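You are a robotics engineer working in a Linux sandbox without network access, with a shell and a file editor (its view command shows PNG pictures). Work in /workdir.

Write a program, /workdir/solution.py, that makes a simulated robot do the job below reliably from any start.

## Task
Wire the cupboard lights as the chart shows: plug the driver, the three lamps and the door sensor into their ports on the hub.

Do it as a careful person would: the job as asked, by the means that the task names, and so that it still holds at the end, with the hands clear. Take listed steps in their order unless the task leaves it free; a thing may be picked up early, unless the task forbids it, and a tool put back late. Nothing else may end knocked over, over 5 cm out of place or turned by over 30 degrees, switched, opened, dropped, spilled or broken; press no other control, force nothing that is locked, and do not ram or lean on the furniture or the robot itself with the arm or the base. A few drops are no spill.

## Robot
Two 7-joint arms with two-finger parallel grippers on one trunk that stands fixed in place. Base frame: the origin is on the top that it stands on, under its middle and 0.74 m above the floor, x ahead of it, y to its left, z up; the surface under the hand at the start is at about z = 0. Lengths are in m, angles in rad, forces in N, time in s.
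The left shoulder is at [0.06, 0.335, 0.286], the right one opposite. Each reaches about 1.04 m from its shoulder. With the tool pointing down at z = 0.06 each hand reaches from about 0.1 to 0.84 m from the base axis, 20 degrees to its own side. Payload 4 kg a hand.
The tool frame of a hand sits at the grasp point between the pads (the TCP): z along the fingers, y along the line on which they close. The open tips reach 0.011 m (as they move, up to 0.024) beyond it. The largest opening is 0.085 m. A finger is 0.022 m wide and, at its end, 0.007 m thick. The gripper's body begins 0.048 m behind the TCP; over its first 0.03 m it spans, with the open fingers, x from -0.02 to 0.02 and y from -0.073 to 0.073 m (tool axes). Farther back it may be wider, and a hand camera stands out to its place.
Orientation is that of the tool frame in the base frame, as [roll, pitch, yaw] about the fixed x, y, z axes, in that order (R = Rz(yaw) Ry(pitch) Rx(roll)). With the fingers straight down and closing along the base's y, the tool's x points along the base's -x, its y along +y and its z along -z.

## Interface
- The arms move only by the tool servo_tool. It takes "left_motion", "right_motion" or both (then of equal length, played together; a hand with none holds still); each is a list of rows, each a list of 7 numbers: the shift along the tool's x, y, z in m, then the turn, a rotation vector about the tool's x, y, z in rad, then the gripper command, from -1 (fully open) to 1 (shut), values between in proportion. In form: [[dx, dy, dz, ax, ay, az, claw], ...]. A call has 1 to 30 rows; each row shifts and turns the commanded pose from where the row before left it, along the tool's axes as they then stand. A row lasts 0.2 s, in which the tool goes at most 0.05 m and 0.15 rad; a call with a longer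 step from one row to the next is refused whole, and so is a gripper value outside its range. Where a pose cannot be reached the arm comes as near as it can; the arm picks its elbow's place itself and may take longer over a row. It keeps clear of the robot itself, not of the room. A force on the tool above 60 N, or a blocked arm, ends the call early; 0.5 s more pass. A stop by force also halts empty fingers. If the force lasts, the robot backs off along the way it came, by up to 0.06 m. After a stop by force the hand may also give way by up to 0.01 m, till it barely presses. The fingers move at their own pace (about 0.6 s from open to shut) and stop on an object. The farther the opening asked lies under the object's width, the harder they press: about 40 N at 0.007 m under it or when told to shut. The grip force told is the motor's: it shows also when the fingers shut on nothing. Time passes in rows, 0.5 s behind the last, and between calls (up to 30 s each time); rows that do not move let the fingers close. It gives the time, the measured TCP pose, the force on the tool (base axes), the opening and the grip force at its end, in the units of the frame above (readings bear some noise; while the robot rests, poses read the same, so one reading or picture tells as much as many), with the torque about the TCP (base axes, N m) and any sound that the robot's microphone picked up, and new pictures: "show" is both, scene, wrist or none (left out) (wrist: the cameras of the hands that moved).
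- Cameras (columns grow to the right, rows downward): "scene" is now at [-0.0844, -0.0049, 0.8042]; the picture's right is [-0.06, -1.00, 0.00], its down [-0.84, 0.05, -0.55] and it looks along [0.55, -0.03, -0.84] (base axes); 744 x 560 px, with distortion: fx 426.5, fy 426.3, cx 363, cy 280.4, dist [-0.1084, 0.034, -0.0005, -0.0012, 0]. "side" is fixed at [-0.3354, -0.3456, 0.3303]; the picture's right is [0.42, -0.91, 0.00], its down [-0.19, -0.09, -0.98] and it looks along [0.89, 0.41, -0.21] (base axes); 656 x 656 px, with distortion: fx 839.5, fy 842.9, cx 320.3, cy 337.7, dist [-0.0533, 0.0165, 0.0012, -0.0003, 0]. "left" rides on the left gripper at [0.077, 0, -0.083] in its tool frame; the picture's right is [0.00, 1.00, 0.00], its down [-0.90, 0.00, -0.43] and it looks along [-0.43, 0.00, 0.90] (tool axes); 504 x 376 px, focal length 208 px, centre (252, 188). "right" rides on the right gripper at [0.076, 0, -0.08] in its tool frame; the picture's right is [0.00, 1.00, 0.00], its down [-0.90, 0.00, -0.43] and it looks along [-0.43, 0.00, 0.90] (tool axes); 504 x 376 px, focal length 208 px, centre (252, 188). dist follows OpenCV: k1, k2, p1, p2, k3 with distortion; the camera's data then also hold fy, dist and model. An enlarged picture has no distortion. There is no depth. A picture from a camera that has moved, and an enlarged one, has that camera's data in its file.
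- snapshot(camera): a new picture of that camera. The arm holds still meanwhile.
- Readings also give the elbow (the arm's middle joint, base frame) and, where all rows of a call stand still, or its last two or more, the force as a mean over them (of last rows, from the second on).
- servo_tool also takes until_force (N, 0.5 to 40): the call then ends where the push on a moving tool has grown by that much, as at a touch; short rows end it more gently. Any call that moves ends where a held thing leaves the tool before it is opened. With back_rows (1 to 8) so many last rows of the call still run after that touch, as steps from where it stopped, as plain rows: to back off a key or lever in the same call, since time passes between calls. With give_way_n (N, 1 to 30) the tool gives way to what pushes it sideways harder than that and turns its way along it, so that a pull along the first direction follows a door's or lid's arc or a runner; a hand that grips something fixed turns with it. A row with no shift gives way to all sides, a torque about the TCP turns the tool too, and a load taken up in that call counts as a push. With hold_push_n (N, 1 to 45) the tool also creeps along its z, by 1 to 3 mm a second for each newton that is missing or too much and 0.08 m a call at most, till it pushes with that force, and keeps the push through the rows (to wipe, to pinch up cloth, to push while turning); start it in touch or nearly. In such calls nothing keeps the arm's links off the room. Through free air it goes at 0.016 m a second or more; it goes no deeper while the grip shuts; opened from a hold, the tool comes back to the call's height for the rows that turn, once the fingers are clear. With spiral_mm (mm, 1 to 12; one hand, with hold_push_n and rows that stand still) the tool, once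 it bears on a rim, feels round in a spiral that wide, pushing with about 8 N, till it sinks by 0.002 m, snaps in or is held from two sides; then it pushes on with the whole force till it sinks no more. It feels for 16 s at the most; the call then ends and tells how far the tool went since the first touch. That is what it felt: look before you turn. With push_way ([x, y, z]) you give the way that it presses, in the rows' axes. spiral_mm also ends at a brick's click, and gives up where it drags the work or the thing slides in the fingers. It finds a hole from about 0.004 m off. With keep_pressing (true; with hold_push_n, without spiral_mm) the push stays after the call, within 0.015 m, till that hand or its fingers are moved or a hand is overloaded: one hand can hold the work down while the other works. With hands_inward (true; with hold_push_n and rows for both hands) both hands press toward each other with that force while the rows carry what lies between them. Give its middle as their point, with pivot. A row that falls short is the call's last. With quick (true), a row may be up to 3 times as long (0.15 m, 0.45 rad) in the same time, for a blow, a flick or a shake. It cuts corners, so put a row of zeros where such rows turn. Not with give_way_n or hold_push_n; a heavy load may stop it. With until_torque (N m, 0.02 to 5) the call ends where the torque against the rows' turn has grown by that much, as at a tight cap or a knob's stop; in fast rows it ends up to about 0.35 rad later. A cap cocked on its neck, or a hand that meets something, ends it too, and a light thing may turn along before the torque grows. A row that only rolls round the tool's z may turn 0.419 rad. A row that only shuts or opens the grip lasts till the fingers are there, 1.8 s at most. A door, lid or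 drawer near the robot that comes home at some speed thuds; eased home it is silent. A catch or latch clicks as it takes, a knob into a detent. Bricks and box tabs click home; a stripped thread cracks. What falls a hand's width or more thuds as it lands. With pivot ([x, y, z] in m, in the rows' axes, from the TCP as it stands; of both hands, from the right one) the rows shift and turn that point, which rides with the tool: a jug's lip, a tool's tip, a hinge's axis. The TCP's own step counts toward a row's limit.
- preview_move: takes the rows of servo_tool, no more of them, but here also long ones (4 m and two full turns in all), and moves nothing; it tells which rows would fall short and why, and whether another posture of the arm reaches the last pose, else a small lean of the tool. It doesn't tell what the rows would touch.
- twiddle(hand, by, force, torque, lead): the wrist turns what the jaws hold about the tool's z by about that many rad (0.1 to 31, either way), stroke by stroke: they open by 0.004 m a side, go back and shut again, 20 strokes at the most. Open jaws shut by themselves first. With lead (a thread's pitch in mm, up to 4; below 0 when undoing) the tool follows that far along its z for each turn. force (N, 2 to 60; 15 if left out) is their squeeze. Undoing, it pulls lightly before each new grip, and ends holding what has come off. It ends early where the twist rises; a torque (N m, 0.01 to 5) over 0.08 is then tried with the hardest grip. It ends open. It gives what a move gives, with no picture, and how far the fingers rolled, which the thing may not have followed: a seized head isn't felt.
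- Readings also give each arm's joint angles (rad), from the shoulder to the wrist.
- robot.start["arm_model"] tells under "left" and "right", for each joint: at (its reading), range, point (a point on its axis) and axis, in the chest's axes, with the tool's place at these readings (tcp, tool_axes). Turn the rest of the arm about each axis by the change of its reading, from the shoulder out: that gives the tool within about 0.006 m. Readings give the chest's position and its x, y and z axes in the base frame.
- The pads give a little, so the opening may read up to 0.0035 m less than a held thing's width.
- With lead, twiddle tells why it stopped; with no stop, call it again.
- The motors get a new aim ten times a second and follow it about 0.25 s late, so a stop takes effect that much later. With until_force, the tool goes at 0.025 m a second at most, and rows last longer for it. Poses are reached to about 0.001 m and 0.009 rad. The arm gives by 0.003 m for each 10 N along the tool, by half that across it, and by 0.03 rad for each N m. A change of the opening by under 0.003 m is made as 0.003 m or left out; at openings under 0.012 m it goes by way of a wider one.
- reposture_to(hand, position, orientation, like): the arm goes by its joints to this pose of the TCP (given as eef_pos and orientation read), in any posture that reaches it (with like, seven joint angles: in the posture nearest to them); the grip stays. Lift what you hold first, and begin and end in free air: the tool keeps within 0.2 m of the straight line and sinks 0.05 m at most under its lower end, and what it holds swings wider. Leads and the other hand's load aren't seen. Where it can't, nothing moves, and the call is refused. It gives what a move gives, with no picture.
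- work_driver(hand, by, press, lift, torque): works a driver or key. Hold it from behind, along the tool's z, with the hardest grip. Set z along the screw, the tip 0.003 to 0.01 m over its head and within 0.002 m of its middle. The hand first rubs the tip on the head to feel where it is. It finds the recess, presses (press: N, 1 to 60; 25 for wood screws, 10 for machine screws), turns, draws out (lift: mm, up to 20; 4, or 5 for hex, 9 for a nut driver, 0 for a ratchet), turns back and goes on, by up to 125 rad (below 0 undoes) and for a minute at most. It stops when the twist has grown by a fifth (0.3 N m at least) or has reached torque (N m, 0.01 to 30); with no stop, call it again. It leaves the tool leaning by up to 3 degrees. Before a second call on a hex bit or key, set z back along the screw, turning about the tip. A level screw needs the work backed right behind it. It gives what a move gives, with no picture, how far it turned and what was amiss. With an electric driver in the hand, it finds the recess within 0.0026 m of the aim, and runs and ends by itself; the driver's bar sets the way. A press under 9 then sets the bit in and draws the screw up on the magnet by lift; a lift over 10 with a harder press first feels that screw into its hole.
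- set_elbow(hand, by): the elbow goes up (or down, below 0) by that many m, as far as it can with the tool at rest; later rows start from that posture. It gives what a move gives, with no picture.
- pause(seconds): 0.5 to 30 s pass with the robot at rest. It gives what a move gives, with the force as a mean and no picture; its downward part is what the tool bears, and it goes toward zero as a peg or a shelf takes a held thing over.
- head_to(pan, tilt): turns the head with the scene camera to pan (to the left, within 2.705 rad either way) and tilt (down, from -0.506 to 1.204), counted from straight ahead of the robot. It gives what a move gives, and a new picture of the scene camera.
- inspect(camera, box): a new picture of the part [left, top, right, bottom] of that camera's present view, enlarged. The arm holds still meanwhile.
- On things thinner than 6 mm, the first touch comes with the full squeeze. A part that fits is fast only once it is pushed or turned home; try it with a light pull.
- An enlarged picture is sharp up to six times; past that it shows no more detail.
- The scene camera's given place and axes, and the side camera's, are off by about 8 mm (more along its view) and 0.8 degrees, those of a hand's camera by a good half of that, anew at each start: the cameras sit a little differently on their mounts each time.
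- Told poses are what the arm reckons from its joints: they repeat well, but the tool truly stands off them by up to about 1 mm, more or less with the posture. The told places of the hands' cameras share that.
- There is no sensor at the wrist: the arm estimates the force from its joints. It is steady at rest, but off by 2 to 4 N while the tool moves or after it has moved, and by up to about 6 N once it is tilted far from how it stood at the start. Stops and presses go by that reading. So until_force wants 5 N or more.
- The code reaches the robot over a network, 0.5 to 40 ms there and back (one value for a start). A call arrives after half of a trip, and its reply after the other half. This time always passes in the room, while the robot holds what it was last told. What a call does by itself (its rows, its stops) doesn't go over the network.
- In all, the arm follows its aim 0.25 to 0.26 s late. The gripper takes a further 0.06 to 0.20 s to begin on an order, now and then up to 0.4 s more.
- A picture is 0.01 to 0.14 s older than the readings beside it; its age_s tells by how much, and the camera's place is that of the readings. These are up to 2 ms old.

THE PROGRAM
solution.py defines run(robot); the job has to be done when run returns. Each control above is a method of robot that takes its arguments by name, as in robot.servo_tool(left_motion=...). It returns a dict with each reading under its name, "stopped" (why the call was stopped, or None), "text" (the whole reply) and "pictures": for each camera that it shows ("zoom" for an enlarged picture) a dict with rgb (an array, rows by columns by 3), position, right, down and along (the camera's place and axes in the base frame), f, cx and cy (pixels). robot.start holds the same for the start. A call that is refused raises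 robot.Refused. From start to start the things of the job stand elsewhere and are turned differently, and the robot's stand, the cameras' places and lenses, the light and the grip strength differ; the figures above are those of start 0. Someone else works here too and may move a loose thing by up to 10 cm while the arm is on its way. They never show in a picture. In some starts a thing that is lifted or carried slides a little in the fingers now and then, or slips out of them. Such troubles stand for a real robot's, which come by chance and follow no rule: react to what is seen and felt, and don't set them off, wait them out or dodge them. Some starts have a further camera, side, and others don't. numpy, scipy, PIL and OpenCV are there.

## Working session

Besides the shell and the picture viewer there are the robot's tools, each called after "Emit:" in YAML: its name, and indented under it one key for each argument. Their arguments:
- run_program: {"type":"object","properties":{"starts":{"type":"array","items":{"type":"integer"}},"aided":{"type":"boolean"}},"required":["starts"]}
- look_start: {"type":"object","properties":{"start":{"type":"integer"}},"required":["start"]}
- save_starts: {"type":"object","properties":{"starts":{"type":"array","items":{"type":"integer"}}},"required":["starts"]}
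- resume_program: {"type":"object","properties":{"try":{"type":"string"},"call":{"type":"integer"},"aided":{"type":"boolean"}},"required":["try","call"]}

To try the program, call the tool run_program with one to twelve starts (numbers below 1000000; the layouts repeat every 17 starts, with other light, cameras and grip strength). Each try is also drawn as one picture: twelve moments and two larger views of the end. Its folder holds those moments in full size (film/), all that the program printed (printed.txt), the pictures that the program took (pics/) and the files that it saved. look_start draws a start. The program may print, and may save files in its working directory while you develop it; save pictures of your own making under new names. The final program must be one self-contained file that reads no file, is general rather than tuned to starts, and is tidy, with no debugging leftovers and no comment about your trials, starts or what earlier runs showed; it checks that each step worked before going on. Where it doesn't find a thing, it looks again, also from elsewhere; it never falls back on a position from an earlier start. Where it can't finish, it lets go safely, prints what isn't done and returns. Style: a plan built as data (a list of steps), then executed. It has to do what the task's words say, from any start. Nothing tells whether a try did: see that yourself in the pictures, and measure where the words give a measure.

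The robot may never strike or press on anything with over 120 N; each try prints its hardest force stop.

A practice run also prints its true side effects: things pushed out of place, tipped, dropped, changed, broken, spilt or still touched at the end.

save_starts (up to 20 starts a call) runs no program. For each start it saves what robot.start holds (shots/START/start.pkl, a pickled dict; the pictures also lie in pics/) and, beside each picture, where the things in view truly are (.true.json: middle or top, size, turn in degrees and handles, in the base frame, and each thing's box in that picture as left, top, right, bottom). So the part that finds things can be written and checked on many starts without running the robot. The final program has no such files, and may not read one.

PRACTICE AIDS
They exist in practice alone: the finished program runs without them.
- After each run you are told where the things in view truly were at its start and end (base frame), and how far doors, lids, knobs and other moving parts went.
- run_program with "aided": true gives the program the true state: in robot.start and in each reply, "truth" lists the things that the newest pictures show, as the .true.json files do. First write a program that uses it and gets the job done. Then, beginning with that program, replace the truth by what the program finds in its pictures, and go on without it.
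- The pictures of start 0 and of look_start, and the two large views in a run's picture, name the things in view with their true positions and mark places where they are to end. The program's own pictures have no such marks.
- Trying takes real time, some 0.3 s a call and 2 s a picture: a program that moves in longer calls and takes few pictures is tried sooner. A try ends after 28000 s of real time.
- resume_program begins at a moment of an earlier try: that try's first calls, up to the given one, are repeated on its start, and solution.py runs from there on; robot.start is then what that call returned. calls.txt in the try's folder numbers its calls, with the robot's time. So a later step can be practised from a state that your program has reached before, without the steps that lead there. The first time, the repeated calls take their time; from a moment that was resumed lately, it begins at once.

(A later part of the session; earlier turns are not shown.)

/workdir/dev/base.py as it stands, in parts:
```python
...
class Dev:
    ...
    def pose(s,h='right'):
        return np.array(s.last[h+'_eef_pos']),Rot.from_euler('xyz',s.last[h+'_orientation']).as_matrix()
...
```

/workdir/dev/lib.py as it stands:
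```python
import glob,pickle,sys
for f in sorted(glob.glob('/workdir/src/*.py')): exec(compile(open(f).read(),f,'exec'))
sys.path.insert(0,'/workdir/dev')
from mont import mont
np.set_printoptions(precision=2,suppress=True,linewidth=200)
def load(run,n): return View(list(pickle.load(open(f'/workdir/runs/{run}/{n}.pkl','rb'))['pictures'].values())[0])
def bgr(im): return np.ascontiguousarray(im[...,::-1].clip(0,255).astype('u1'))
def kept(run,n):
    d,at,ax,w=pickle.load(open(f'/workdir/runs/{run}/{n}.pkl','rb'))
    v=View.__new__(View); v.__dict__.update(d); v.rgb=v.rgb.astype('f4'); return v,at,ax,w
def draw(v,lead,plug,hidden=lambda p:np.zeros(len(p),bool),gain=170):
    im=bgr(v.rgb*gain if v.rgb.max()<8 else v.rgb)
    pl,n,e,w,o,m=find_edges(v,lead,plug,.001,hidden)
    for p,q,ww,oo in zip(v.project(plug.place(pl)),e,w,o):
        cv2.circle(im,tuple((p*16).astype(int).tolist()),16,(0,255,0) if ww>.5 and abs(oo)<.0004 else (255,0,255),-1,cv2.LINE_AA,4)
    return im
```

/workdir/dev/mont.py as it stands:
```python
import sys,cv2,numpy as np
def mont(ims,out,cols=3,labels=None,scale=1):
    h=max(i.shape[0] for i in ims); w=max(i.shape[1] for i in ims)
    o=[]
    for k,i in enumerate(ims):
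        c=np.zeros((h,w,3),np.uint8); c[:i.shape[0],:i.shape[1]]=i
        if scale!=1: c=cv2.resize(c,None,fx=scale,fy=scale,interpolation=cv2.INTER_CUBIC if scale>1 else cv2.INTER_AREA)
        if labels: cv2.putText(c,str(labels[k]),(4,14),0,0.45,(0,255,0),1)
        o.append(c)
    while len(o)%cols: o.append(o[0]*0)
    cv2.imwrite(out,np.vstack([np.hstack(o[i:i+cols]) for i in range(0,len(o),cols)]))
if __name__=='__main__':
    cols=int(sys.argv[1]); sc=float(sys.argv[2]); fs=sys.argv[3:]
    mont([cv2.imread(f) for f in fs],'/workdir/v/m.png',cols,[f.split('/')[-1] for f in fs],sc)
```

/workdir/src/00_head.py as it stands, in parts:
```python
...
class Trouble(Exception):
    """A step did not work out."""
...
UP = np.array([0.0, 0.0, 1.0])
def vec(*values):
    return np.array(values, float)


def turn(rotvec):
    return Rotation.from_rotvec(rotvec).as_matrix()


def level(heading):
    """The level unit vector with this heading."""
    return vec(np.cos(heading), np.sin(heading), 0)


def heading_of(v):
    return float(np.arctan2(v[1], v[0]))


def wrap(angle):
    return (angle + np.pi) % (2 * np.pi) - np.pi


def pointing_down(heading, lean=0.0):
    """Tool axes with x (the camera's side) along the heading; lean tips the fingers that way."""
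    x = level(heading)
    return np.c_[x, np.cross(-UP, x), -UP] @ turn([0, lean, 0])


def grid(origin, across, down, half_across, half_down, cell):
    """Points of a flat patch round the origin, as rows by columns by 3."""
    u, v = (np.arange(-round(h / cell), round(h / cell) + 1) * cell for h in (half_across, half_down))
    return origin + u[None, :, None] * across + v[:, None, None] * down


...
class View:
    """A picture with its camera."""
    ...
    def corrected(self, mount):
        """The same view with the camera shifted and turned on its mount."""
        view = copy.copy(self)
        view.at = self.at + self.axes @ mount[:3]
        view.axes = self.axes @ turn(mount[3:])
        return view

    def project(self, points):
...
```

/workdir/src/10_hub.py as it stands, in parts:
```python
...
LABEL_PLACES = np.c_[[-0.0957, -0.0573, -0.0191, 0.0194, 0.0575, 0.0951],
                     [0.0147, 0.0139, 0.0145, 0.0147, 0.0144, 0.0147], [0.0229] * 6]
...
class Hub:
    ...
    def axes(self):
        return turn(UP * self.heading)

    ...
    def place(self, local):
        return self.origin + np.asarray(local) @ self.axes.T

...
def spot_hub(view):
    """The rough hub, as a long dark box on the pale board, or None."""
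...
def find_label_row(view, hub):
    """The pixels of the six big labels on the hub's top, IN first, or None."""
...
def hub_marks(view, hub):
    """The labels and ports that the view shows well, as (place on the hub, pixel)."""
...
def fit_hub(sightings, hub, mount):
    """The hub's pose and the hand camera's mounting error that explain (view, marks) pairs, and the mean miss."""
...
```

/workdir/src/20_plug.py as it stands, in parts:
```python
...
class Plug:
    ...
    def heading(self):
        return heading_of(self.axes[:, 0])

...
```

View /workdir/v/m.png

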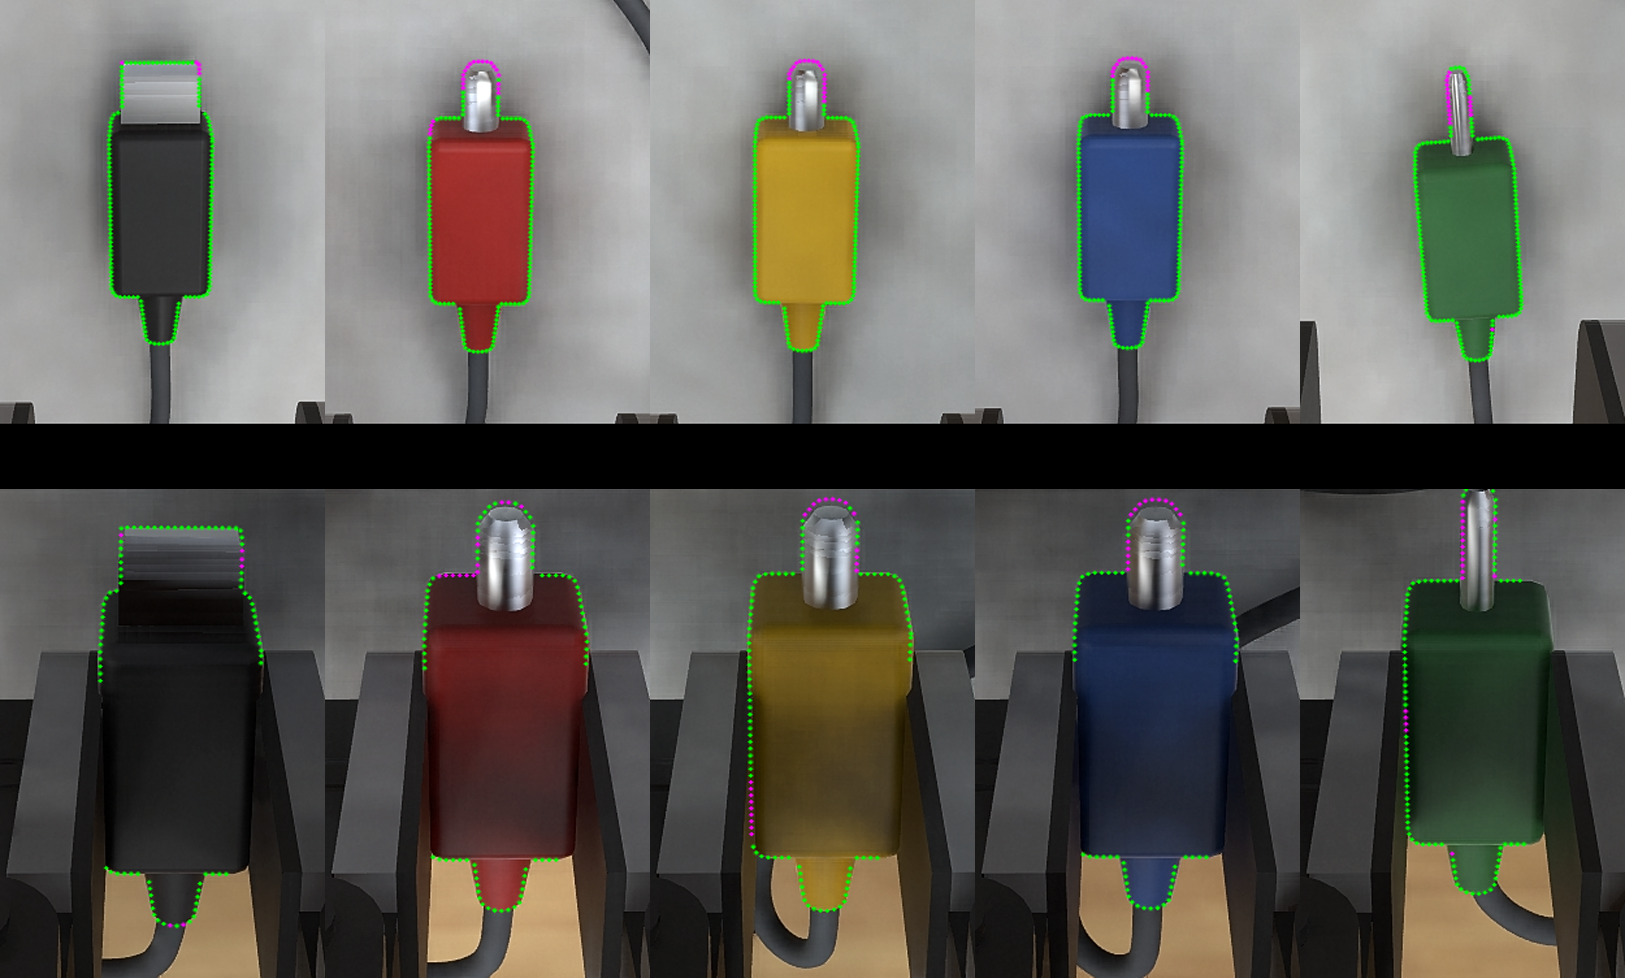

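```bash
cd /workdir/dev; cat > t_dim.py <<'EOF'
from lib import *
for run in ['005_start4','004_start2']:
  for n in 'dlm':
    for tag in ('_overz','_grip','_held'):
        v,at,axs,w=kept(run,n+tag)
        print(run,n,tag,(v.at-at)@axs*1e3,Rotation.from_matrix(axs.T@v.axes).as_rotvec()*1e3,v.centre,v.f[0])
EOF
python3 t_dim.py
```

```text
005_start4 d _overz [ 76.06  -3.4  -87.52] [-352.17 -337.57 1545.59] [242.5 268.1] 932.6
005_start4 d _grip [ 76.31  -3.35 -87.9 ] [-350.3  -338.7  1545.26] [251.5  35.3] 932.6
005_start4 d _held [ 75.57  -1.82 -87.96] [-351.17 -337.06 1547.67] [251.5  35.3] 932.6
005_start4 l _overz [ 75.12  -3.76 -87.34] [-350.58 -338.29 1544.53] [238.1 277. ] 932.6
005_start4 l _grip [ 74.66  -3.91 -87.52] [-350.53 -340.2  1545.09] [251.5  35.3] 932.6
005_start4 l _held [ 75.13  -1.97 -88.01] [-350.6  -337.36 1547.19] [251.5  35.3] 932.6
005_start4 m _overz [ 74.73  -3.81 -87.41] [-349.14 -337.85 1548.02] [238.1 277. ] 932.6
005_start4 m _grip [ 74.6   -4.1  -87.66] [-350.72 -339.19 1545.75] [251.5  35.3] 932.6
005_start4 m _held [ 75.2   -1.55 -87.96] [-350.75 -338.09 1545.6 ] [251.5  35.3] 932.6
004_start2 d _overz [ 77.81   8.13 -79.7 ] [-341.82 -361.47 1544.03] [287.3 259.1] 932.6
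004_start2 d _grip [ 77.68   8.16 -79.51] [-343.47 -360.38 1544.02] [ 251.5 -102. ] 1243.5
004_start2 d _held [ 79.46   8.4  -79.64] [-340.56 -358.39 1545.93] [251.5 -42.3] 1243.5
004_start2 l _overz [ 77.31   9.74 -79.66] [-345.64 -358.06 1545.24] [296.3 254.6] 932.6
004_start2 l _grip [ 77.4   10.07 -79.96] [-345.37 -359.22 1546.36] [ 251.5 -102. ] 1243.5
004_start2 l _held [ 79.23   8.44 -79.7 ] [-341.94 -358.19 1545.27] [251.5 -42.3] 1243.5
004_start2 m _overz [ 77.46   9.82 -79.3 ] [-345.1  -358.19 1543.89] [296.3 254.6] 932.6
004_start2 m _grip [ 77.58  10.25 -79.8 ] [-344.11 -359.29 1545.82] [ 251.5 -102. ] 1243.5
004_start2 m _held [ 79.56   8.14 -79.68] [-341.94 -358.86 1544.3 ] [251.5 -42.3] 1243.5
```

```bash
cd /workdir/dev; cat > t_ba2.py <<'EOF'
from lib import *
CA=np.array([[0,-np.cos(CAMERA_TILT),-np.sin(CAMERA_TILT)],[1,0,0],[0,-np.sin(CAMERA_TILT),np.cos(CAMERA_TILT)]])
for s in [0,1,2,14]:
    d=pickle.load(open(f'../shots/{s}/start.pkl','rb')); hub0=spot_hub(View(d['pictures']['scene']))
    V=[load(f'003_start{s}',f'v{i}') for i in range(10)]
    P=[pickle.load(open(f'../runs/003_start{s}/v{i}.pkl','rb'))['pose'] for i in range(10)]
    print(np.array([v.at-p-R@CAMERA_PLACE for v,(p,R) in zip(V,P)]).T*1e3)
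    print(np.array([Rotation.from_matrix(v.axes@(R@CA).T).as_rotvec() for v,(p,R) in zip(V,P)]).T*1e3)
    for var in range(3):
        W=[copy.copy(v) for v in V]
        for w,(p,R) in zip(W,P):
            if var>0: w.at=p+R@CAMERA_PLACE
            if var>1: w.axes=R@CA
        S=[];E=np.zeros(6);h=hub0
        for i in (2,4):
            S.append((W[i],list(zip(LABEL_PLACES,find_label_row(W[i].corrected(E),h))))); h,E,m=fit_hub(S,h,E)
        for _ in range(2):
            S=[(w,hub_marks(w.corrected(E),h)) for w in W]; S=[x for x in S if x[1]]; h,E,m=fit_hub(S,h,E)
        print(s,var,sum(len(x[1]) for x in S),h.origin*1e3,round(np.degrees(h.heading),2),E*1e3,round(m,2))
EOF
python3 t_ba2.py
```

```text
[[ 0.81  0.35  0.7   0.24  1.04  0.85  0.57  0.76  1.58  0.62]
 [-0.86 -0.   -0.56 -0.21  0.24  0.25  0.24  0.54  0.53  0.25]
 [ 0.37  0.4  -0.22  0.35 -0.05  0.28  0.23  0.33  0.32  0.42]]
[[ 2.11  2.57  1.85  1.88  2.43  2.08  2.7   2.21  0.82  1.36]
 [-1.18  0.08 -0.26 -1.17  0.08  0.06 -0.95 -0.78 -0.76 -1.51]
 [ 1.28  1.13  0.35  0.71  2.21 -0.42 -0.09 -0.3   1.14  1.55]]
0 0 52 [430.85 -74.89  37.16] 0.11 [ -2.3   -1.73 -14.42  -0.94  -0.75  -2.31] 0.18
0 1 52 [430.05 -74.67  36.75] -0.01 [ -2.14  -1.25 -13.91  -0.08  -2.23  -0.53] 0.12
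0 2 52 [429.96 -75.03  36.65] -0.07 [ -2.    -1.04 -13.85   1.29  -2.57  -0.71] 0.09
[[ 1.46  0.98  1.13  2.24  1.39  1.13  0.95  0.97  0.08  2.06]
 [ 1.52  1.5  -0.45  0.29 -0.44 -2.15 -1.69 -1.7  -1.17 -0.96]
 [ 3.    2.9   3.01  3.05  2.75  1.88  2.22  2.04  2.33  2.52]]
[[ 1.    1.89  0.26  1.68  0.44  0.85  0.04 -0.52  1.73  0.33]
 [-0.86 -0.45  0.34 -0.33  0.21 -1.   -1.29 -0.39  0.67 -1.38]
 [-0.65 -1.24 -2.05 -0.76 -0.37 -1.98 -1.07 -0.86 -0.5  -1.95]]
1 0 50 [430.87 -74.78  36.25] 0.06 [-0.9  -3.77 12.16  1.18  3.34 -0.72] 0.09
1 1 50 [429.7  -75.32  36.95] -0.01 [-0.49 -3.08  8.43  0.76  1.21  0.75] 0.13
1 2 50 [429.58 -75.58  37.34] -0.03 [-0.35 -2.87  8.12  0.96 -0.16  1.74] 0.14
[[-1.2  -0.94 -0.78 -0.64 -1.1  -1.22 -0.85 -0.92 -1.85 -0.02]
 [ 1.76  1.9   0.23  1.28  0.24 -1.36 -1.05 -1.36 -0.59 -0.77]
 [ 2.85  2.9   2.94  2.43  2.93  2.11  2.31  2.11  2.32  2.43]]
[[ 1.44  1.8   3.36 -0.12  1.95  1.31  0.1   1.1   1.19  1.06]
 [ 1.08  1.01  1.84  1.1   0.15  0.84  1.05 -0.19  0.98  0.6 ]
 [ 0.32  0.25 -0.35  0.89  0.    0.55 -0.48  0.11  0.67 -0.44]]
2 0 51 [428.52 -74.34  36.04] -0.32 [ 8.76 -4.23  2.23 -9.33 -9.26  0.66] 0.33
2 1 51 [429.55 -75.36  36.65] -0.24 [ 8.26 -3.39 -1.21 -9.15 -6.47 -0.61] 0.3
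2 2 51 [429.69 -75.62  36.25] -0.34 [ 8.32 -3.16 -0.93 -6.7  -7.09  0.83] 0.26
[[ 0.49  0.48  0.62  1.66  0.78  0.6   0.51  0.74 -0.5   1.45]
 [ 2.02  1.76  0.86  1.37  0.1  -1.38 -1.2  -1.25 -0.44 -0.45]
 [ 3.08  2.63  3.04  3.03  2.88  2.27  2.14  2.19  2.71  2.33]]
[[ 0.35  0.38 -0.06  0.1   0.21 -0.28 -0.33 -0.29  0.13 -0.05]
 [-0.21 -0.74  1.03 -0.38  0.11 -0.17  1.01  0.65  0.91 -0.27]
 [ 1.49  0.88  0.92  1.47  1.24  0.46  2.59  1.02  0.73  1.14]]
14 0 50 [430.76 -73.86  36.69] -0.14 [ 1.65  4.03  3.91 -5.24  0.23  7.87] 0.11
14 1 50 [430.19 -74.92  36.47] -0.02 [ 1.46  4.7   1.03 -3.12  1.02  6.2 ] 0.11
14 2 50 [430.22 -74.98  36.66] -0.09 [ 1.85  4.91  0.89 -2.31 -0.54  5.81] 0.14
```

```bash
cd /workdir; python3 - <<'EOF'
s=open('src/00_head.py').read()
a=s.index('def pointing_down'); b=s.index('def grid')
s=s[:a]+'''def frame(heading, pitch=0.0, roll=0.0):
    """Axes with x along the heading and z up; a pitch lowers x."""
    return Rotation.from_euler("ZYX", [heading, pitch, roll]).as_matrix()


def angles_of(axes):
    """Heading, pitch and roll."""
    return Rotation.from_matrix(axes).as_euler("ZYX")


'''+s[b:]
open('src/00_head.py','w').write(s)
s=open('src/10_hub.py').read()
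s=s.replace("return turn(UP * self.heading)","return frame(self.heading)")
open('src/10_hub.py','w').write(s)
EOF
cat > src/40_hand.py <<'EOF'
# ---------------------------------------------------------------- the hand

TOOL = np.diag([1.0, -1.0, -1.0])   # the hand's own frame is the tool's turned over: x to the camera, z to the wrist
FULL_OPENING = 0.085
FINGERTIP = 0.024                   # under the TCP, with the fingers nearly shut
PAD_HALF_WIDTH = 0.011


class Hand:
    """The right hand and its camera."""

    def __init__(self, robot):
        self.robot = robot
        self.reading = robot.start
        self.claw = -1.0
        camera = View(robot.start["pictures"]["right"])
        self.camera_at, self.camera_axes = (camera.at - self.at) @ self.axes, self.axes.T @ camera.axes
        self.picture_size = vec(*camera.rgb.shape[1::-1])
        self.lens = camera.f, camera.centre
        self.mount = np.zeros(6)        # the camera's mounting error, found from the hub
        self.white = np.ones(3, np.float32)
        arm = robot.start["arm_model"]["right"]
        shoulder, elbow, wrist = np.array(arm["point"])[[1, 3, 5]]
        self.shoulder = vec(*robot.start["chest position"]) + shoulder
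        self.span = np.linalg.norm(elbow - shoulder) + np.linalg.norm(wrist - elbow) - 0.014
        self.length = np.linalg.norm(wrist - arm["tcp"])

    @property
    def at(self):
        return vec(*self.reading["right_eef_pos"])

    @property
    def axes(self):
        return Rotation.from_euler("xyz", self.reading["right_orientation"]).as_matrix() @ TOOL

    @property
    def width(self):
        return self.reading["right_width"]

    @property
    def force(self):
        return vec(*self.reading["right_wrist_force"])

    def bearing(self, point):
        return heading_of(point - self.shoulder)

    def within_reach(self, at, axes):
        """These axes, with the wrist leant toward the shoulder as far as a distant point needs."""
        hinge = np.cross(level(self.bearing(at)), UP)
        for lean in np.radians(np.arange(46)):
            leant = turn(hinge * lean) @ axes
            if np.linalg.norm(at + self.length * leant[:, 2] - self.shoulder) < self.span:
                return leant
        raise Trouble("it is out of reach")

    def rows_to(self, at, axes, step):
        """Rows of a straight move that turns the way round which the last joint allows."""
        start, end = angles_of(self.axes), angles_of(axes)
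        for angles, near in ((start, self.bearing(self.at) + self.reading["right_joint angles"][6]),
                             (end, self.bearing(at))):
            angles[0] = near + wrap(angles[0] - near)
        count = int(np.ceil(max(1, np.linalg.norm(at - self.at) / step, np.linalg.norm(end - start) / 0.12)))
        rows, before = [], self.axes @ TOOL
        for angles in np.linspace(start, end, count + 1)[1:]:
            after = frame(*angles) @ TOOL
            rows.append([*((at - self.at) @ before / count), *Rotation.from_matrix(before.T @ after).as_rotvec()])
            before = after
        return rows

    def play(self, rows, **options):
        """Run rows with the present grip. Returns why the call was stopped, or None."""
        self.reading = self.robot.servo_tool(right_motion=[[*map(float, row), self.claw] for row in rows], **options)
        return self.reading["stopped"]

    def go(self, at, axes=None, step=0.03, **options):
        """Go straight to a pose. Returns why it was stopped, or None."""
        rows = self.rows_to(at, self.axes if axes is None else axes, step)
        for first in range(0, len(rows), 30):
            stopped = self.play(rows[first:first + 30], **options)
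            if stopped:
                return stopped
        return None

    def set_opening(self, opening):
        self.claw = float(np.clip(1 - 2 * opening / FULL_OPENING, -1, 1))
        self.play([np.zeros(6)])

    def placed(self, view):
        """The view with its camera placed by the arm's readings, which the moves go by too."""
        view.at, view.axes = self.at + self.axes @ self.camera_at, self.axes @ self.camera_axes
        view.rgb /= self.white
        return view

    def picture(self, target=None, zoom=1.0):
        """A picture, or an enlarged one round a point, without the mounting error taken out."""
        if target is None:
            return self.placed(View(self.robot.snapshot(camera="right")["pictures"]["right"]))
        local = (((target - self.at) @ self.axes - self.camera_at) @ self.camera_axes - self.mount[:3]) @ turn(self.mount[3:])
        half = self.picture_size / zoom / 2
        middle = np.clip(local[:2] / max(local[2], 0.01) * self.lens[0] + self.lens[1], half, self.picture_size - half)
        box = [int(round(x)) for x in (*(middle - half), *(middle + half))]
        return self.placed(View(self.robot.inspect(camera="right", box=box)["pictures"]["zoom"]))

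    def view(self, target=None, zoom=1.0):
        return self.picture(target, zoom).corrected(self.mount)

    def looking_pose(self, target, heading, elevation, distance):
        """The pose that points the camera at the target from the side of the heading."""
        axes = frame(heading, np.arcsin(-self.camera_axes[2, 2]) - elevation)
        camera = target + distance * (np.cos(elevation) * level(heading) + np.sin(elevation) * UP)
        return camera - axes @ self.camera_at, axes


EOF
cat > dev/exp.py <<'EOF'
from lib import *
import time
LOG=open('log.txt','w')
R=np.radians
def log(*a): print(*a,file=LOG,flush=True)
def brief(h,tag=''):
    o=h.reading
    log(tag,'t',o['t'],'p',h.at*1e3,np.degrees(angles_of(h.axes)),'F',h.force,'w',o['right_width'],[l[:75] for l in o['text'].split('\n') if not l.startswith(('t:','left_','right_','chest','head ','right joints'))])
def keep(h,tag,*a):
    v=h.view(*a); pickle.dump((v.__dict__|{'rgb':v.rgb.astype('u1')},h.at,h.axes,h.width),open(tag+'.pkl','wb')); return v
def survey(robot,h):
    hub=spot_hub(View(robot.start['pictures']['scene']))
    E=np.zeros(6);S=[]
    for (yaw,el,dist,row) in [(90,90,.2,1),(-90,70,.2,1),(-120,45,.19,0),(-90,35,.19,0),(-60,45,.19,0),(0,65,.19,0),(90,75,.16,0)]:
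        tg=hub.place(LABEL_PLACES.mean(0) if el>50 else vec(0,0,0))
        h.go(*h.looking_pose(tg,hub.heading+R(yaw),R(el),dist)); 
        v=h.picture(tg,1.45); 
        if row: mk=list(zip(LABEL_PLACES,find_label_row(v.corrected(E),hub)))
        else: mk=hub_marks(v.corrected(E),hub)
        S.append((v,mk)); hub,E,m=fit_hub(S,hub,E); h.mount=E
    S=[(v,hub_marks(v.corrected(E),hub)) for v,_ in S]
    hub,E,m=fit_hub(S,hub,E)
    log([len(x[1]) for x in S],hub.origin*1e3,np.degrees(hub.heading),E*1e3,m)
    h.mount=E
    return hub
EOF
cat > solution.py <<'EOF'
import sys
sys.path.insert(0,'/workdir/dev')
from exp import *
def run(robot):
    h=Hand(robot); T={t['name']:t for t in robot.start['truth']}
    d=vec(.40,.26,.46)-robot.start['left_eef_pos']; Rl=Rotation.from_euler('xyz',robot.start['left_orientation']).as_matrix()
    robot.servo_tool(left_motion=[[*map(float,d@Rl/8),0,0,0,-1]]*8)
    hub=survey(robot,h)
    pickle.dump((hub.origin,hub.heading,T),open('cal.pkl','wb'))
    h.set_opening(.024)
    h.go(*h.looking_pose(vec(.5,.26,.15),R(-90),R(25),.40)); keep(h,'chart'); keep(h,'chartz',vec(*T['wiring chart']['centre']),2); brief(h,'chart')
    h.go(vec(.3,-.2,.2),frame(R(25)))
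    s=View(robot.start['pictures']['side']); u=s.project(h.at+UP*.02); 
    if s.at[2]<.4: pickle.dump((robot.inspect(camera='side',box=[int(u[0]-70),int(u[1]-70),int(u[0]+70),int(u[1]+70)]),h.at,h.axes),open('side.pkl','wb'))
    for i,x in enumerate((.25,.68)):
        at=vec(x-.03,-.08,.19); h.go(at,h.within_reach(at,frame(0))); keep(h,'search%d'%i)
    for n,nose in [('driver plug',.009),('left lamp plug',.010),('sensor plug',.014)]:
        t=T[n]; hd=R(t['yaw']+90); c=vec(*t['centre']); d=level(hd)
        front=c+d*(t['size'][2]/2-nose)
        g=front-d*.018; g[2]=.018+.027
        ax=h.within_reach(g+UP*.06,frame(hd)); g=g-UP*.02+ax[:,2]*.02
        h.go(g+UP*.08,h.within_reach(g+UP*.08,ax)); h.go(g+UP*.05,ax); keep(h,n[0]+'_overz',c,4)
        h.go(g+UP*.02); h.go(g,ax,step=.005,until_force=6); brief(h,'down')
        h.set_opening(0); keep(h,n[0]+'_grip',c,4.5)
        h.set_opening(.024); h.go(g+UP*.08,h.within_reach(g+UP*.08,ax))
EOF
```

```text
(no output)
```

Emit:
run_program:
  starts: [0,8,16]
  aided: true

```text
start 0: the program ran to its end; ended at 76 s after 53 calls; force stops 0; side effects: none; picture: runs/006_start0/film.png
truly, at the start (base frame, m): driver lead middle [0.139, -0.021, 0.02]; driver plug middle [0.187, -0.087, 0.025], turned -91.0 degrees; left lamp lead middle [0.362, 0.03, 0.02]; left lamp plug middle [0.266, -0.051, 0.025], turned 178.0 degrees; middle lamp lead middle [0.635, 0.041, 0.02]; middle lamp plug middle [0.589, -0.093, 0.025], turned -179.0 degrees; right lamp lead middle [0.799, -0.021, 0.02]; right lamp plug middle [0.704, -0.075, 0.025], turned 173.0 degrees; sensor lead middle [0.927, -0.041, 0.02]; sensor plug middle [0.786, -0.1, 0.025], turned 80.0 degrees; wiring chart middle [0.556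, 0.244, 0.133], turned 3.0 degrees
truly, at the end (base frame, m): driver lead middle [0.139, -0.021, 0.02]; driver plug middle [0.187, -0.087, 0.025], turned -91.0 degrees; left lamp lead middle [0.362, 0.03, 0.02]; left lamp plug middle [0.266, -0.051, 0.025], turned 178.0 degrees; middle lamp lead middle [0.635, 0.041, 0.02]; middle lamp plug middle [0.589, -0.093, 0.025], turned -179.0 degrees; right lamp lead middle [0.799, -0.021, 0.02]; right lamp plug middle [0.704, -0.075, 0.025], turned 173.0 degrees; sensor lead middle [0.927, -0.041, 0.02]; sensor plug middle [0.785, -0.101, 0.025], turned 81.0 degrees; wiring chart middle [0.556, 0.244, 0.133], turned 3.0 degrees

start 8: the program ran to its end; ended at 73 s after 52 calls; force stops 0; side effects: none; picture: runs/006_start8/film.png
truly, at the start (base frame, m): driver lead middle [0.14, -0.015, 0.02]; driver plug middle [0.193, -0.074, 0.025], turned -90.0 degrees; left lamp lead middle [0.362, 0.03, 0.02]; left lamp plug middle [0.276, -0.054, 0.025], turned -174.0 degrees; middle lamp lead middle [0.648, 0.071, 0.02]; middle lamp plug middle [0.617, -0.056, 0.025], turned 174.0 degrees; right lamp lead middle [0.799, -0.023, 0.02]; right lamp plug middle [0.704, -0.08, 0.025], turned 173.0 degrees; sensor lead middle [0.917, -0.036, 0.02]; sensor plug middle [0.763, -0.075, 0.025], turned 76.0 degrees; wiring chart middle [0.517, 0.26, 0.133], turned -5.0 degrees
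truly, at the end (base frame, m): driver lead middle [0.14, -0.015, 0.02]; driver plug middle [0.193, -0.075, 0.025], turned -90.0 degrees; left lamp lead middle [0.362, 0.03, 0.02]; left lamp plug middle [0.276, -0.054, 0.025], turned -174.0 degrees; middle lamp lead middle [0.648, 0.071, 0.02]; middle lamp plug middle [0.617, -0.056, 0.025], turned 174.0 degrees; right lamp lead middle [0.799, -0.023, 0.02]; right lamp plug middle [0.704, -0.08, 0.025], turned 173.0 degrees; sensor lead middle [0.917, -0.036, 0.02]; sensor plug middle [0.763, -0.076, 0.025], turned 76.0 degrees; wiring chart middle [0.517, 0.26, 0.133], turned -5.0 degrees

start 16: the program ran to its end; ended at 74 s after 52 calls; force stops 0; side effects: none; picture: runs/006_start16/film.png
truly, at the start (base frame, m): driver lead middle [0.149, -0.032, 0.02]; driver plug middle [0.213, -0.086, 0.025], turned -79.0 degrees; left lamp lead middle [0.361, 0.02, 0.02]; left lamp plug middle [0.272, -0.081, 0.025], turned -177.0 degrees; middle lamp lead middle [0.641, 0.055, 0.02]; middle lamp plug middle [0.602, -0.071, 0.025], turned -180.0 degrees; right lamp lead middle [0.776, -0.026, 0.02]; right lamp plug middle [0.649, -0.076, 0.025], turned 167.0 degrees; sensor lead middle [0.935, -0.041, 0.02]; sensor plug middle [0.801, -0.114, 0.025], turned 85.0 degrees; wiring chart middle [0.462, 0.266, 0.133], turned -2.0 degrees
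truly, at the end (base frame, m): driver lead middle [0.149, -0.032, 0.02]; driver plug middle [0.213, -0.086, 0.025], turned -79.0 degrees; left lamp lead middle [0.361, 0.02, 0.02]; left lamp plug middle [0.272, -0.081, 0.025], turned -178.0 degrees; middle lamp lead middle [0.641, 0.055, 0.02]; middle lamp plug middle [0.602, -0.071, 0.025], turned -180.0 degrees; right lamp lead middle [0.776, -0.026, 0.02]; right lamp plug middle [0.649, -0.076, 0.025], turned 167.0 degrees; sensor lead middle [0.935, -0.041, 0.02]; sensor plug middle [0.801, -0.114, 0.025], turned 86.0 degrees; wiring chart middle [0.462, 0.266, 0.133], turned -2.0 degrees
```

```bash
cd /workdir; ls; ls src dev runs; wc -l src/*.py dev/*.py; cat src/00_head.py src/10_hub.py
```

```text
dev
pics
runs
shots
solution.py
src
start0
v
dev:
__pycache__
base.py
exp.py
lib.py
m1.py
mont.py
t_ba.py
t_ba2.py
t_col.py
t_dim.py
t_hub.py
t_plug.py
vis.py

runs:
002_start0
003_start0
003_start1
003_start14
003_start2
004_start2
005_start4
006_start0
006_start16
006_start8

src:
00_head.py
10_hub.py
20_plug.py
40_hand.py
  100 src/00_head.py
  166 src/10_hub.py
  158 src/20_plug.py
  113 src/40_hand.py
   45 dev/base.py
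   25 dev/exp.py
   16 dev/lib.py
   26 dev/m1.py
   14 dev/mont.py
   17 dev/t_ba.py
   19 dev/t_ba2.py
   15 dev/t_col.py
    6 dev/t_dim.py
   28 dev/t_hub.py
   22 dev/t_plug.py
   33 dev/vis.py
  803 total
"""Wire the cupboard lights: read the chart, then plug each lead into its port on the hub."""
import copy
from dataclasses import dataclass, field

import cv2
import numpy as np
from scipy.optimize import least_squares
from scipy.spatial.transform import Rotation


class Trouble(Exception):
    """A step did not work out."""


# ---------------------------------------------------------------- geometry

UP = np.array([0.0, 0.0, 1.0])


def vec(*values):
    return np.array(values, float)


def turn(rotvec):
    return Rotation.from_rotvec(rotvec).as_matrix()


def level(heading):
    """The level unit vector with this heading."""
    return vec(np.cos(heading), np.sin(heading), 0)


def heading_of(v):
    return float(np.arctan2(v[1], v[0]))


def wrap(angle):
    return (angle + np.pi) % (2 * np.pi) - np.pi


def frame(heading, pitch=0.0, roll=0.0):
    """Axes with x along the heading and z up; a pitch lowers x."""
    return Rotation.from_euler("ZYX", [heading, pitch, roll]).as_matrix()


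def angles_of(axes):
    """Heading, pitch and roll."""
    return Rotation.from_matrix(axes).as_euler("ZYX")


def grid(origin, across, down, half_across, half_down, cell):
    """Points of a flat patch round the origin, as rows by columns by 3."""
    u, v = (np.arange(-round(h / cell), round(h / cell) + 1) * cell for h in (half_across, half_down))
    return origin + u[None, :, None] * across + v[:, None, None] * down


def disc(size):
    size = int(round(size)) | 1
    return cv2.getStructuringElement(cv2.MORPH_ELLIPSE, (size, size))


class View:
    """A picture with its camera."""

    def __init__(self, picture):
        self.rgb = np.asarray(picture["rgb"], np.float32)
        self.at = np.array(picture["position"], float)
        self.axes = Rotation.from_matrix(np.c_[picture["right"], picture["down"], picture["along"]]).as_matrix()
        self.f = vec(picture["f"], picture.get("fy", picture["f"]))
        self.centre = vec(picture["cx"], picture["cy"]) - 0.5
        self.dist = np.array(picture.get("dist", np.zeros(5)), float)

    def corrected(self, mount):
        """The same view with the camera shifted and turned on its mount."""
        view = copy.copy(self)
        view.at = self.at + self.axes @ mount[:3]
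        view.axes = self.axes @ turn(mount[3:])
        return view

    def project(self, points):
        local = (np.asarray(points) - self.at) @ self.axes
        depth = np.maximum(local[..., 2], 1e-3)
        x, y = local[..., 0] / depth, local[..., 1] / depth
        if self.dist.any():
            k1, k2, p1, p2, k3 = self.dist
            r = np.minimum(x * x + y * y, 2.5)
            x, y = x * k + 2 * p1 * x * y + p2 * (r + 2 * x * x), y * k + p1 * (r + 2 * y * y) + 2 * p2 * x * y
        return np.stack([x, y], -1) * self.f + self.centre

    def holds(self, pixels):
        rows, columns = self.rgb.shape[:2]
        return ((pixels >= 0) & (pixels <= (columns - 1, rows - 1))).all(-1)

    def sample(self, points):
        """The colours at a patch of points, and which of them lie in the picture."""
        pixels = self.project(points).astype(np.float32)
        return cv2.remap(self.rgb, pixels, None, cv2.INTER_LINEAR, borderMode=cv2.BORDER_REPLICATE), self.holds(pixels)


# ---------------------------------------------------------------- the hub

PORTS = ("IN", "1", "2", "3", "4", "S")
# Hub frame: origin amid the row of ports, x from IN to S, y into the hub, z up.
PORT_PLACES = np.array([[0.038 * (k - 2.5), 0, 0] for k in range(6)])
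LABEL_PLACES = np.c_[[-0.0957, -0.0573, -0.0191, 0.0194, 0.0575, 0.0951],
                     [0.0147, 0.0139, 0.0145, 0.0147, 0.0144, 0.0147], [0.0229] * 6]
HUB_LOW, HUB_HIGH = vec(-0.119, 0, -0.019), vec(0.119, 0.048, 0.023)
HUB_TAB = 0.016             # the screw tab at each end
BOARD_THICKNESS = 0.018


@dataclass
class Hub:
    origin: np.ndarray
    heading: float

    @property
    def axes(self):
        return frame(self.heading)

    @property
    def board_z(self):
        return self.origin[2] + HUB_LOW[2]

    def place(self, local):
        return self.origin + np.asarray(local) @ self.axes.T

    def local(self, points):
        return (np.asarray(points) - self.origin) @ self.axes


def paleness(image):
    """Brightness and saturation of each pixel."""
    return image.mean(-1), np.ptp(image, axis=-1) / (image.max(-1) + 8)


def spot_hub(view):
    """The rough hub, as a long dark box on the pale board, or None."""
    cell = 0.002
    top = BOARD_THICKNESS + HUB_HIGH[2] - HUB_LOW[2]
    points = grid(vec(0.55, 0, top - 0.008), vec(1, 0, 0), vec(0, -1, 0), 0.5, 0.45, cell)
    image, seen = view.sample(points)
    grey, saturation = paleness(image)
    pale = seen & (saturation < 0.2)
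    if pale.sum() < 1000:
        return None
    white = np.percentile(grey[pale], 80)
    board = pale & (grey > 0.66 * white)
    dark = (seen & (grey < 0.66 * white) & (saturation < 0.3)).astype(np.uint8)
    dark = cv2.morphologyEx(cv2.morphologyEx(dark, cv2.MORPH_OPEN, disc(3)), cv2.MORPH_CLOSE, disc(5))
    cv2.drawContours(dark, cv2.findContours(dark, cv2.RETR_EXTERNAL, cv2.CHAIN_APPROX_SIMPLE)[0], -1, 1, -1)
    dark = cv2.morphologyEx(dark, cv2.MORPH_OPEN, disc(0.03 / cell))
    best, most = None, 0.5
    for outline in cv2.findContours(dark, cv2.RETR_EXTERNAL, cv2.CHAIN_APPROX_NONE)[0]:
        (u, v), (length, width), angle = cv2.minAreaRect(outline)
        if length < width:
            length, width, angle = width, length, angle - 90
        if not (0.2 < length * cell < 0.32 and 0.035 < width * cell < 0.085):
            continue
        blob = cv2.drawContours(np.zeros_like(dark), [outline], 0, 1, -1)
        on_board = board[cv2.dilate(blob, disc(21)) > cv2.dilate(blob, disc(9))].mean()
        if on_board > most:
            hub = Hub(points[int(v), int(u)] * (1, 1, 0), wrap(-2 * np.radians(angle)) / 2)
            hub.origin = hub.place(vec(0, -HUB_HIGH[1] / 2, top - HUB_HIGH[2]))
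            best, most = hub, on_board
    return best


def strokes(image, cell):
    """How much each pixel stands out as a thin bright stroke."""
    return cv2.morphologyEx(cv2.GaussianBlur(image.mean(2), (0, 0), 1), cv2.MORPH_TOPHAT, disc(0.005 / cell))


def find_label_row(view, hub):
    """The pixels of the six big labels on the hub's top, IN first, or None."""
    cell = 0.0005
    x, y = hub.axes[:, 0], hub.axes[:, 1]
    points = grid(hub.place(LABEL_PLACES.mean(0)), x, -y, 0.17, 0.06, cell)
    image, seen = view.sample(points)
    ink = strokes(image, cell) * seen
    mask = cv2.morphologyEx((ink > 0.5 * np.percentile(ink, 99.3)).astype(np.uint8), cv2.MORPH_CLOSE, np.ones((1, 9)))
    _, _, stats, centres = cv2.connectedComponentsWithStats(mask)
    width, height, area = stats[:, 2], stats[:, 3], stats[:, 4]
    glyphs = (abs(height * cell - 0.016) < 0.005) & (abs(width * cell - 0.016) < 0.01) & (area > 0.25 * width * height)
    centres, width = centres[glyphs], width[glyphs]
    for first in centres:
        for last in centres:
            if last[0] > first[0] and abs(np.linalg.norm(last - first) * cell - 0.19) < 0.035:
                gaps = np.linalg.norm(np.linspace(first, last, 6)[:, None] - centres, axis=2)
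                if gaps.min(1).max() * cell < 0.003:
                    row = gaps.argmin(1)
                    if width[row[-1]] > width[row[0]]:
                        row = row[::-1]
                    u, v = np.round(centres[row]).astype(int).T
                    return view.project(points[v, u])
    return None


def find_label(view, hub, k):
    """The pixel of the middle of a label that lies about where the hub's pose puts it, or None."""
    cell = 0.0002
    points = grid(hub.place(LABEL_PLACES[k]), hub.axes[:, 0], -hub.axes[:, 1], 0.017, 0.0125, cell)
    image, seen = view.sample(points)
    ink = strokes(image, cell)
    if not seen.all():
        return None
    count, names, stats, _ = cv2.connectedComponentsWithStats((ink > 0.5 * np.percentile(ink, 98)).astype(np.uint8))
    glyphs = [i for i, (left, top, width, height, _) in enumerate(stats)
              if i and abs(height * cell - 0.015) < 0.003 and left > 0 and top > 0
              and left + width < names.shape[1] and top + height < names.shape[0]]
    if len(glyphs) != len(PORTS[k]):
        return None
    return view.project(points[np.isin(names, glyphs)].mean(0))


def find_port(view, hub, k, reach=0.005):
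    """The pixel of the middle of a port's bright rim, or None."""
    cell = 0.0001
    points = grid(hub.place(PORT_PLACES[k]), hub.axes[:, 0], -UP, 0.0085 + reach, 0.005 + reach, cell)
    image, seen = view.sample(points)
    if not seen.all():
        return None
    x, y = np.meshgrid(np.arange(-85, 86) * cell, np.arange(-50, 51) * cell)
    if PORTS[k] == "IN":
        outside = np.maximum(abs(x) - 0.0069, abs(y) - 0.0031)
    else:
        outside = np.hypot(x, y) - (0.0025 if PORTS[k] == "S" else 0.0035)
    rim = np.exp(-(outside / 0.0004) ** 2) - 0.5 * (outside < -0.0005)
    match = cv2.matchTemplate(image.mean(2), rim.astype(np.float32), cv2.TM_CCOEFF_NORMED,
                              mask=(outside < 0.0014).astype(np.float32))
    _, score, _, (u, v) = cv2.minMaxLoc(np.nan_to_num(match, posinf=0, neginf=0))
    return view.project(points[v + 50, u + 85]) if score > 0.7 else None


def hub_marks(view, hub):
    """The labels and ports that the view shows well, as (place on the hub, pixel)."""
    sight = hub.local(view.at)
    sight /= np.linalg.norm(sight)
    marks = []
    for k in range(len(PORTS)):
        if sight[2] > 0.75:
            marks.append((LABEL_PLACES[k], find_label(view, hub, k)))
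        if sight[1] < -0.55:
            marks.append((PORT_PLACES[k], find_port(view, hub, k)))
    return [mark for mark in marks if mark[1] is not None]


def misses(view, hub, marks):
    """How far each mark is seen from where it should be, in mm across the line of sight."""
    places = hub.place([place for place, _ in marks])
    pixels = np.array([pixel for _, pixel in marks])
    return 1000 * (view.project(places) - pixels) / view.f * np.linalg.norm(places - view.at, axis=1)[:, None]


def fit_hub(sightings, hub, mount):
    """The hub's pose and the hand camera's mounting error that explain (view, marks) pairs, and the mean miss."""
    def errors(x):
        guess = Hub(x[:3], x[3])
        seen = [misses(view.corrected(x[4:]), guess, marks).ravel() for view, marks in sightings]
        return np.r_[np.concatenate(seen), x[4:] * 50, (guess.board_z - BOARD_THICKNESS) * 100]

    fit = least_squares(errors, np.r_[hub.origin, hub.heading, mount], loss="soft_l1", f_scale=0.5, x_scale=0.001)
    return Hub(fit.x[:3], fit.x[3]), fit.x[4:], np.abs(fit.fun[:-7]).mean()
```

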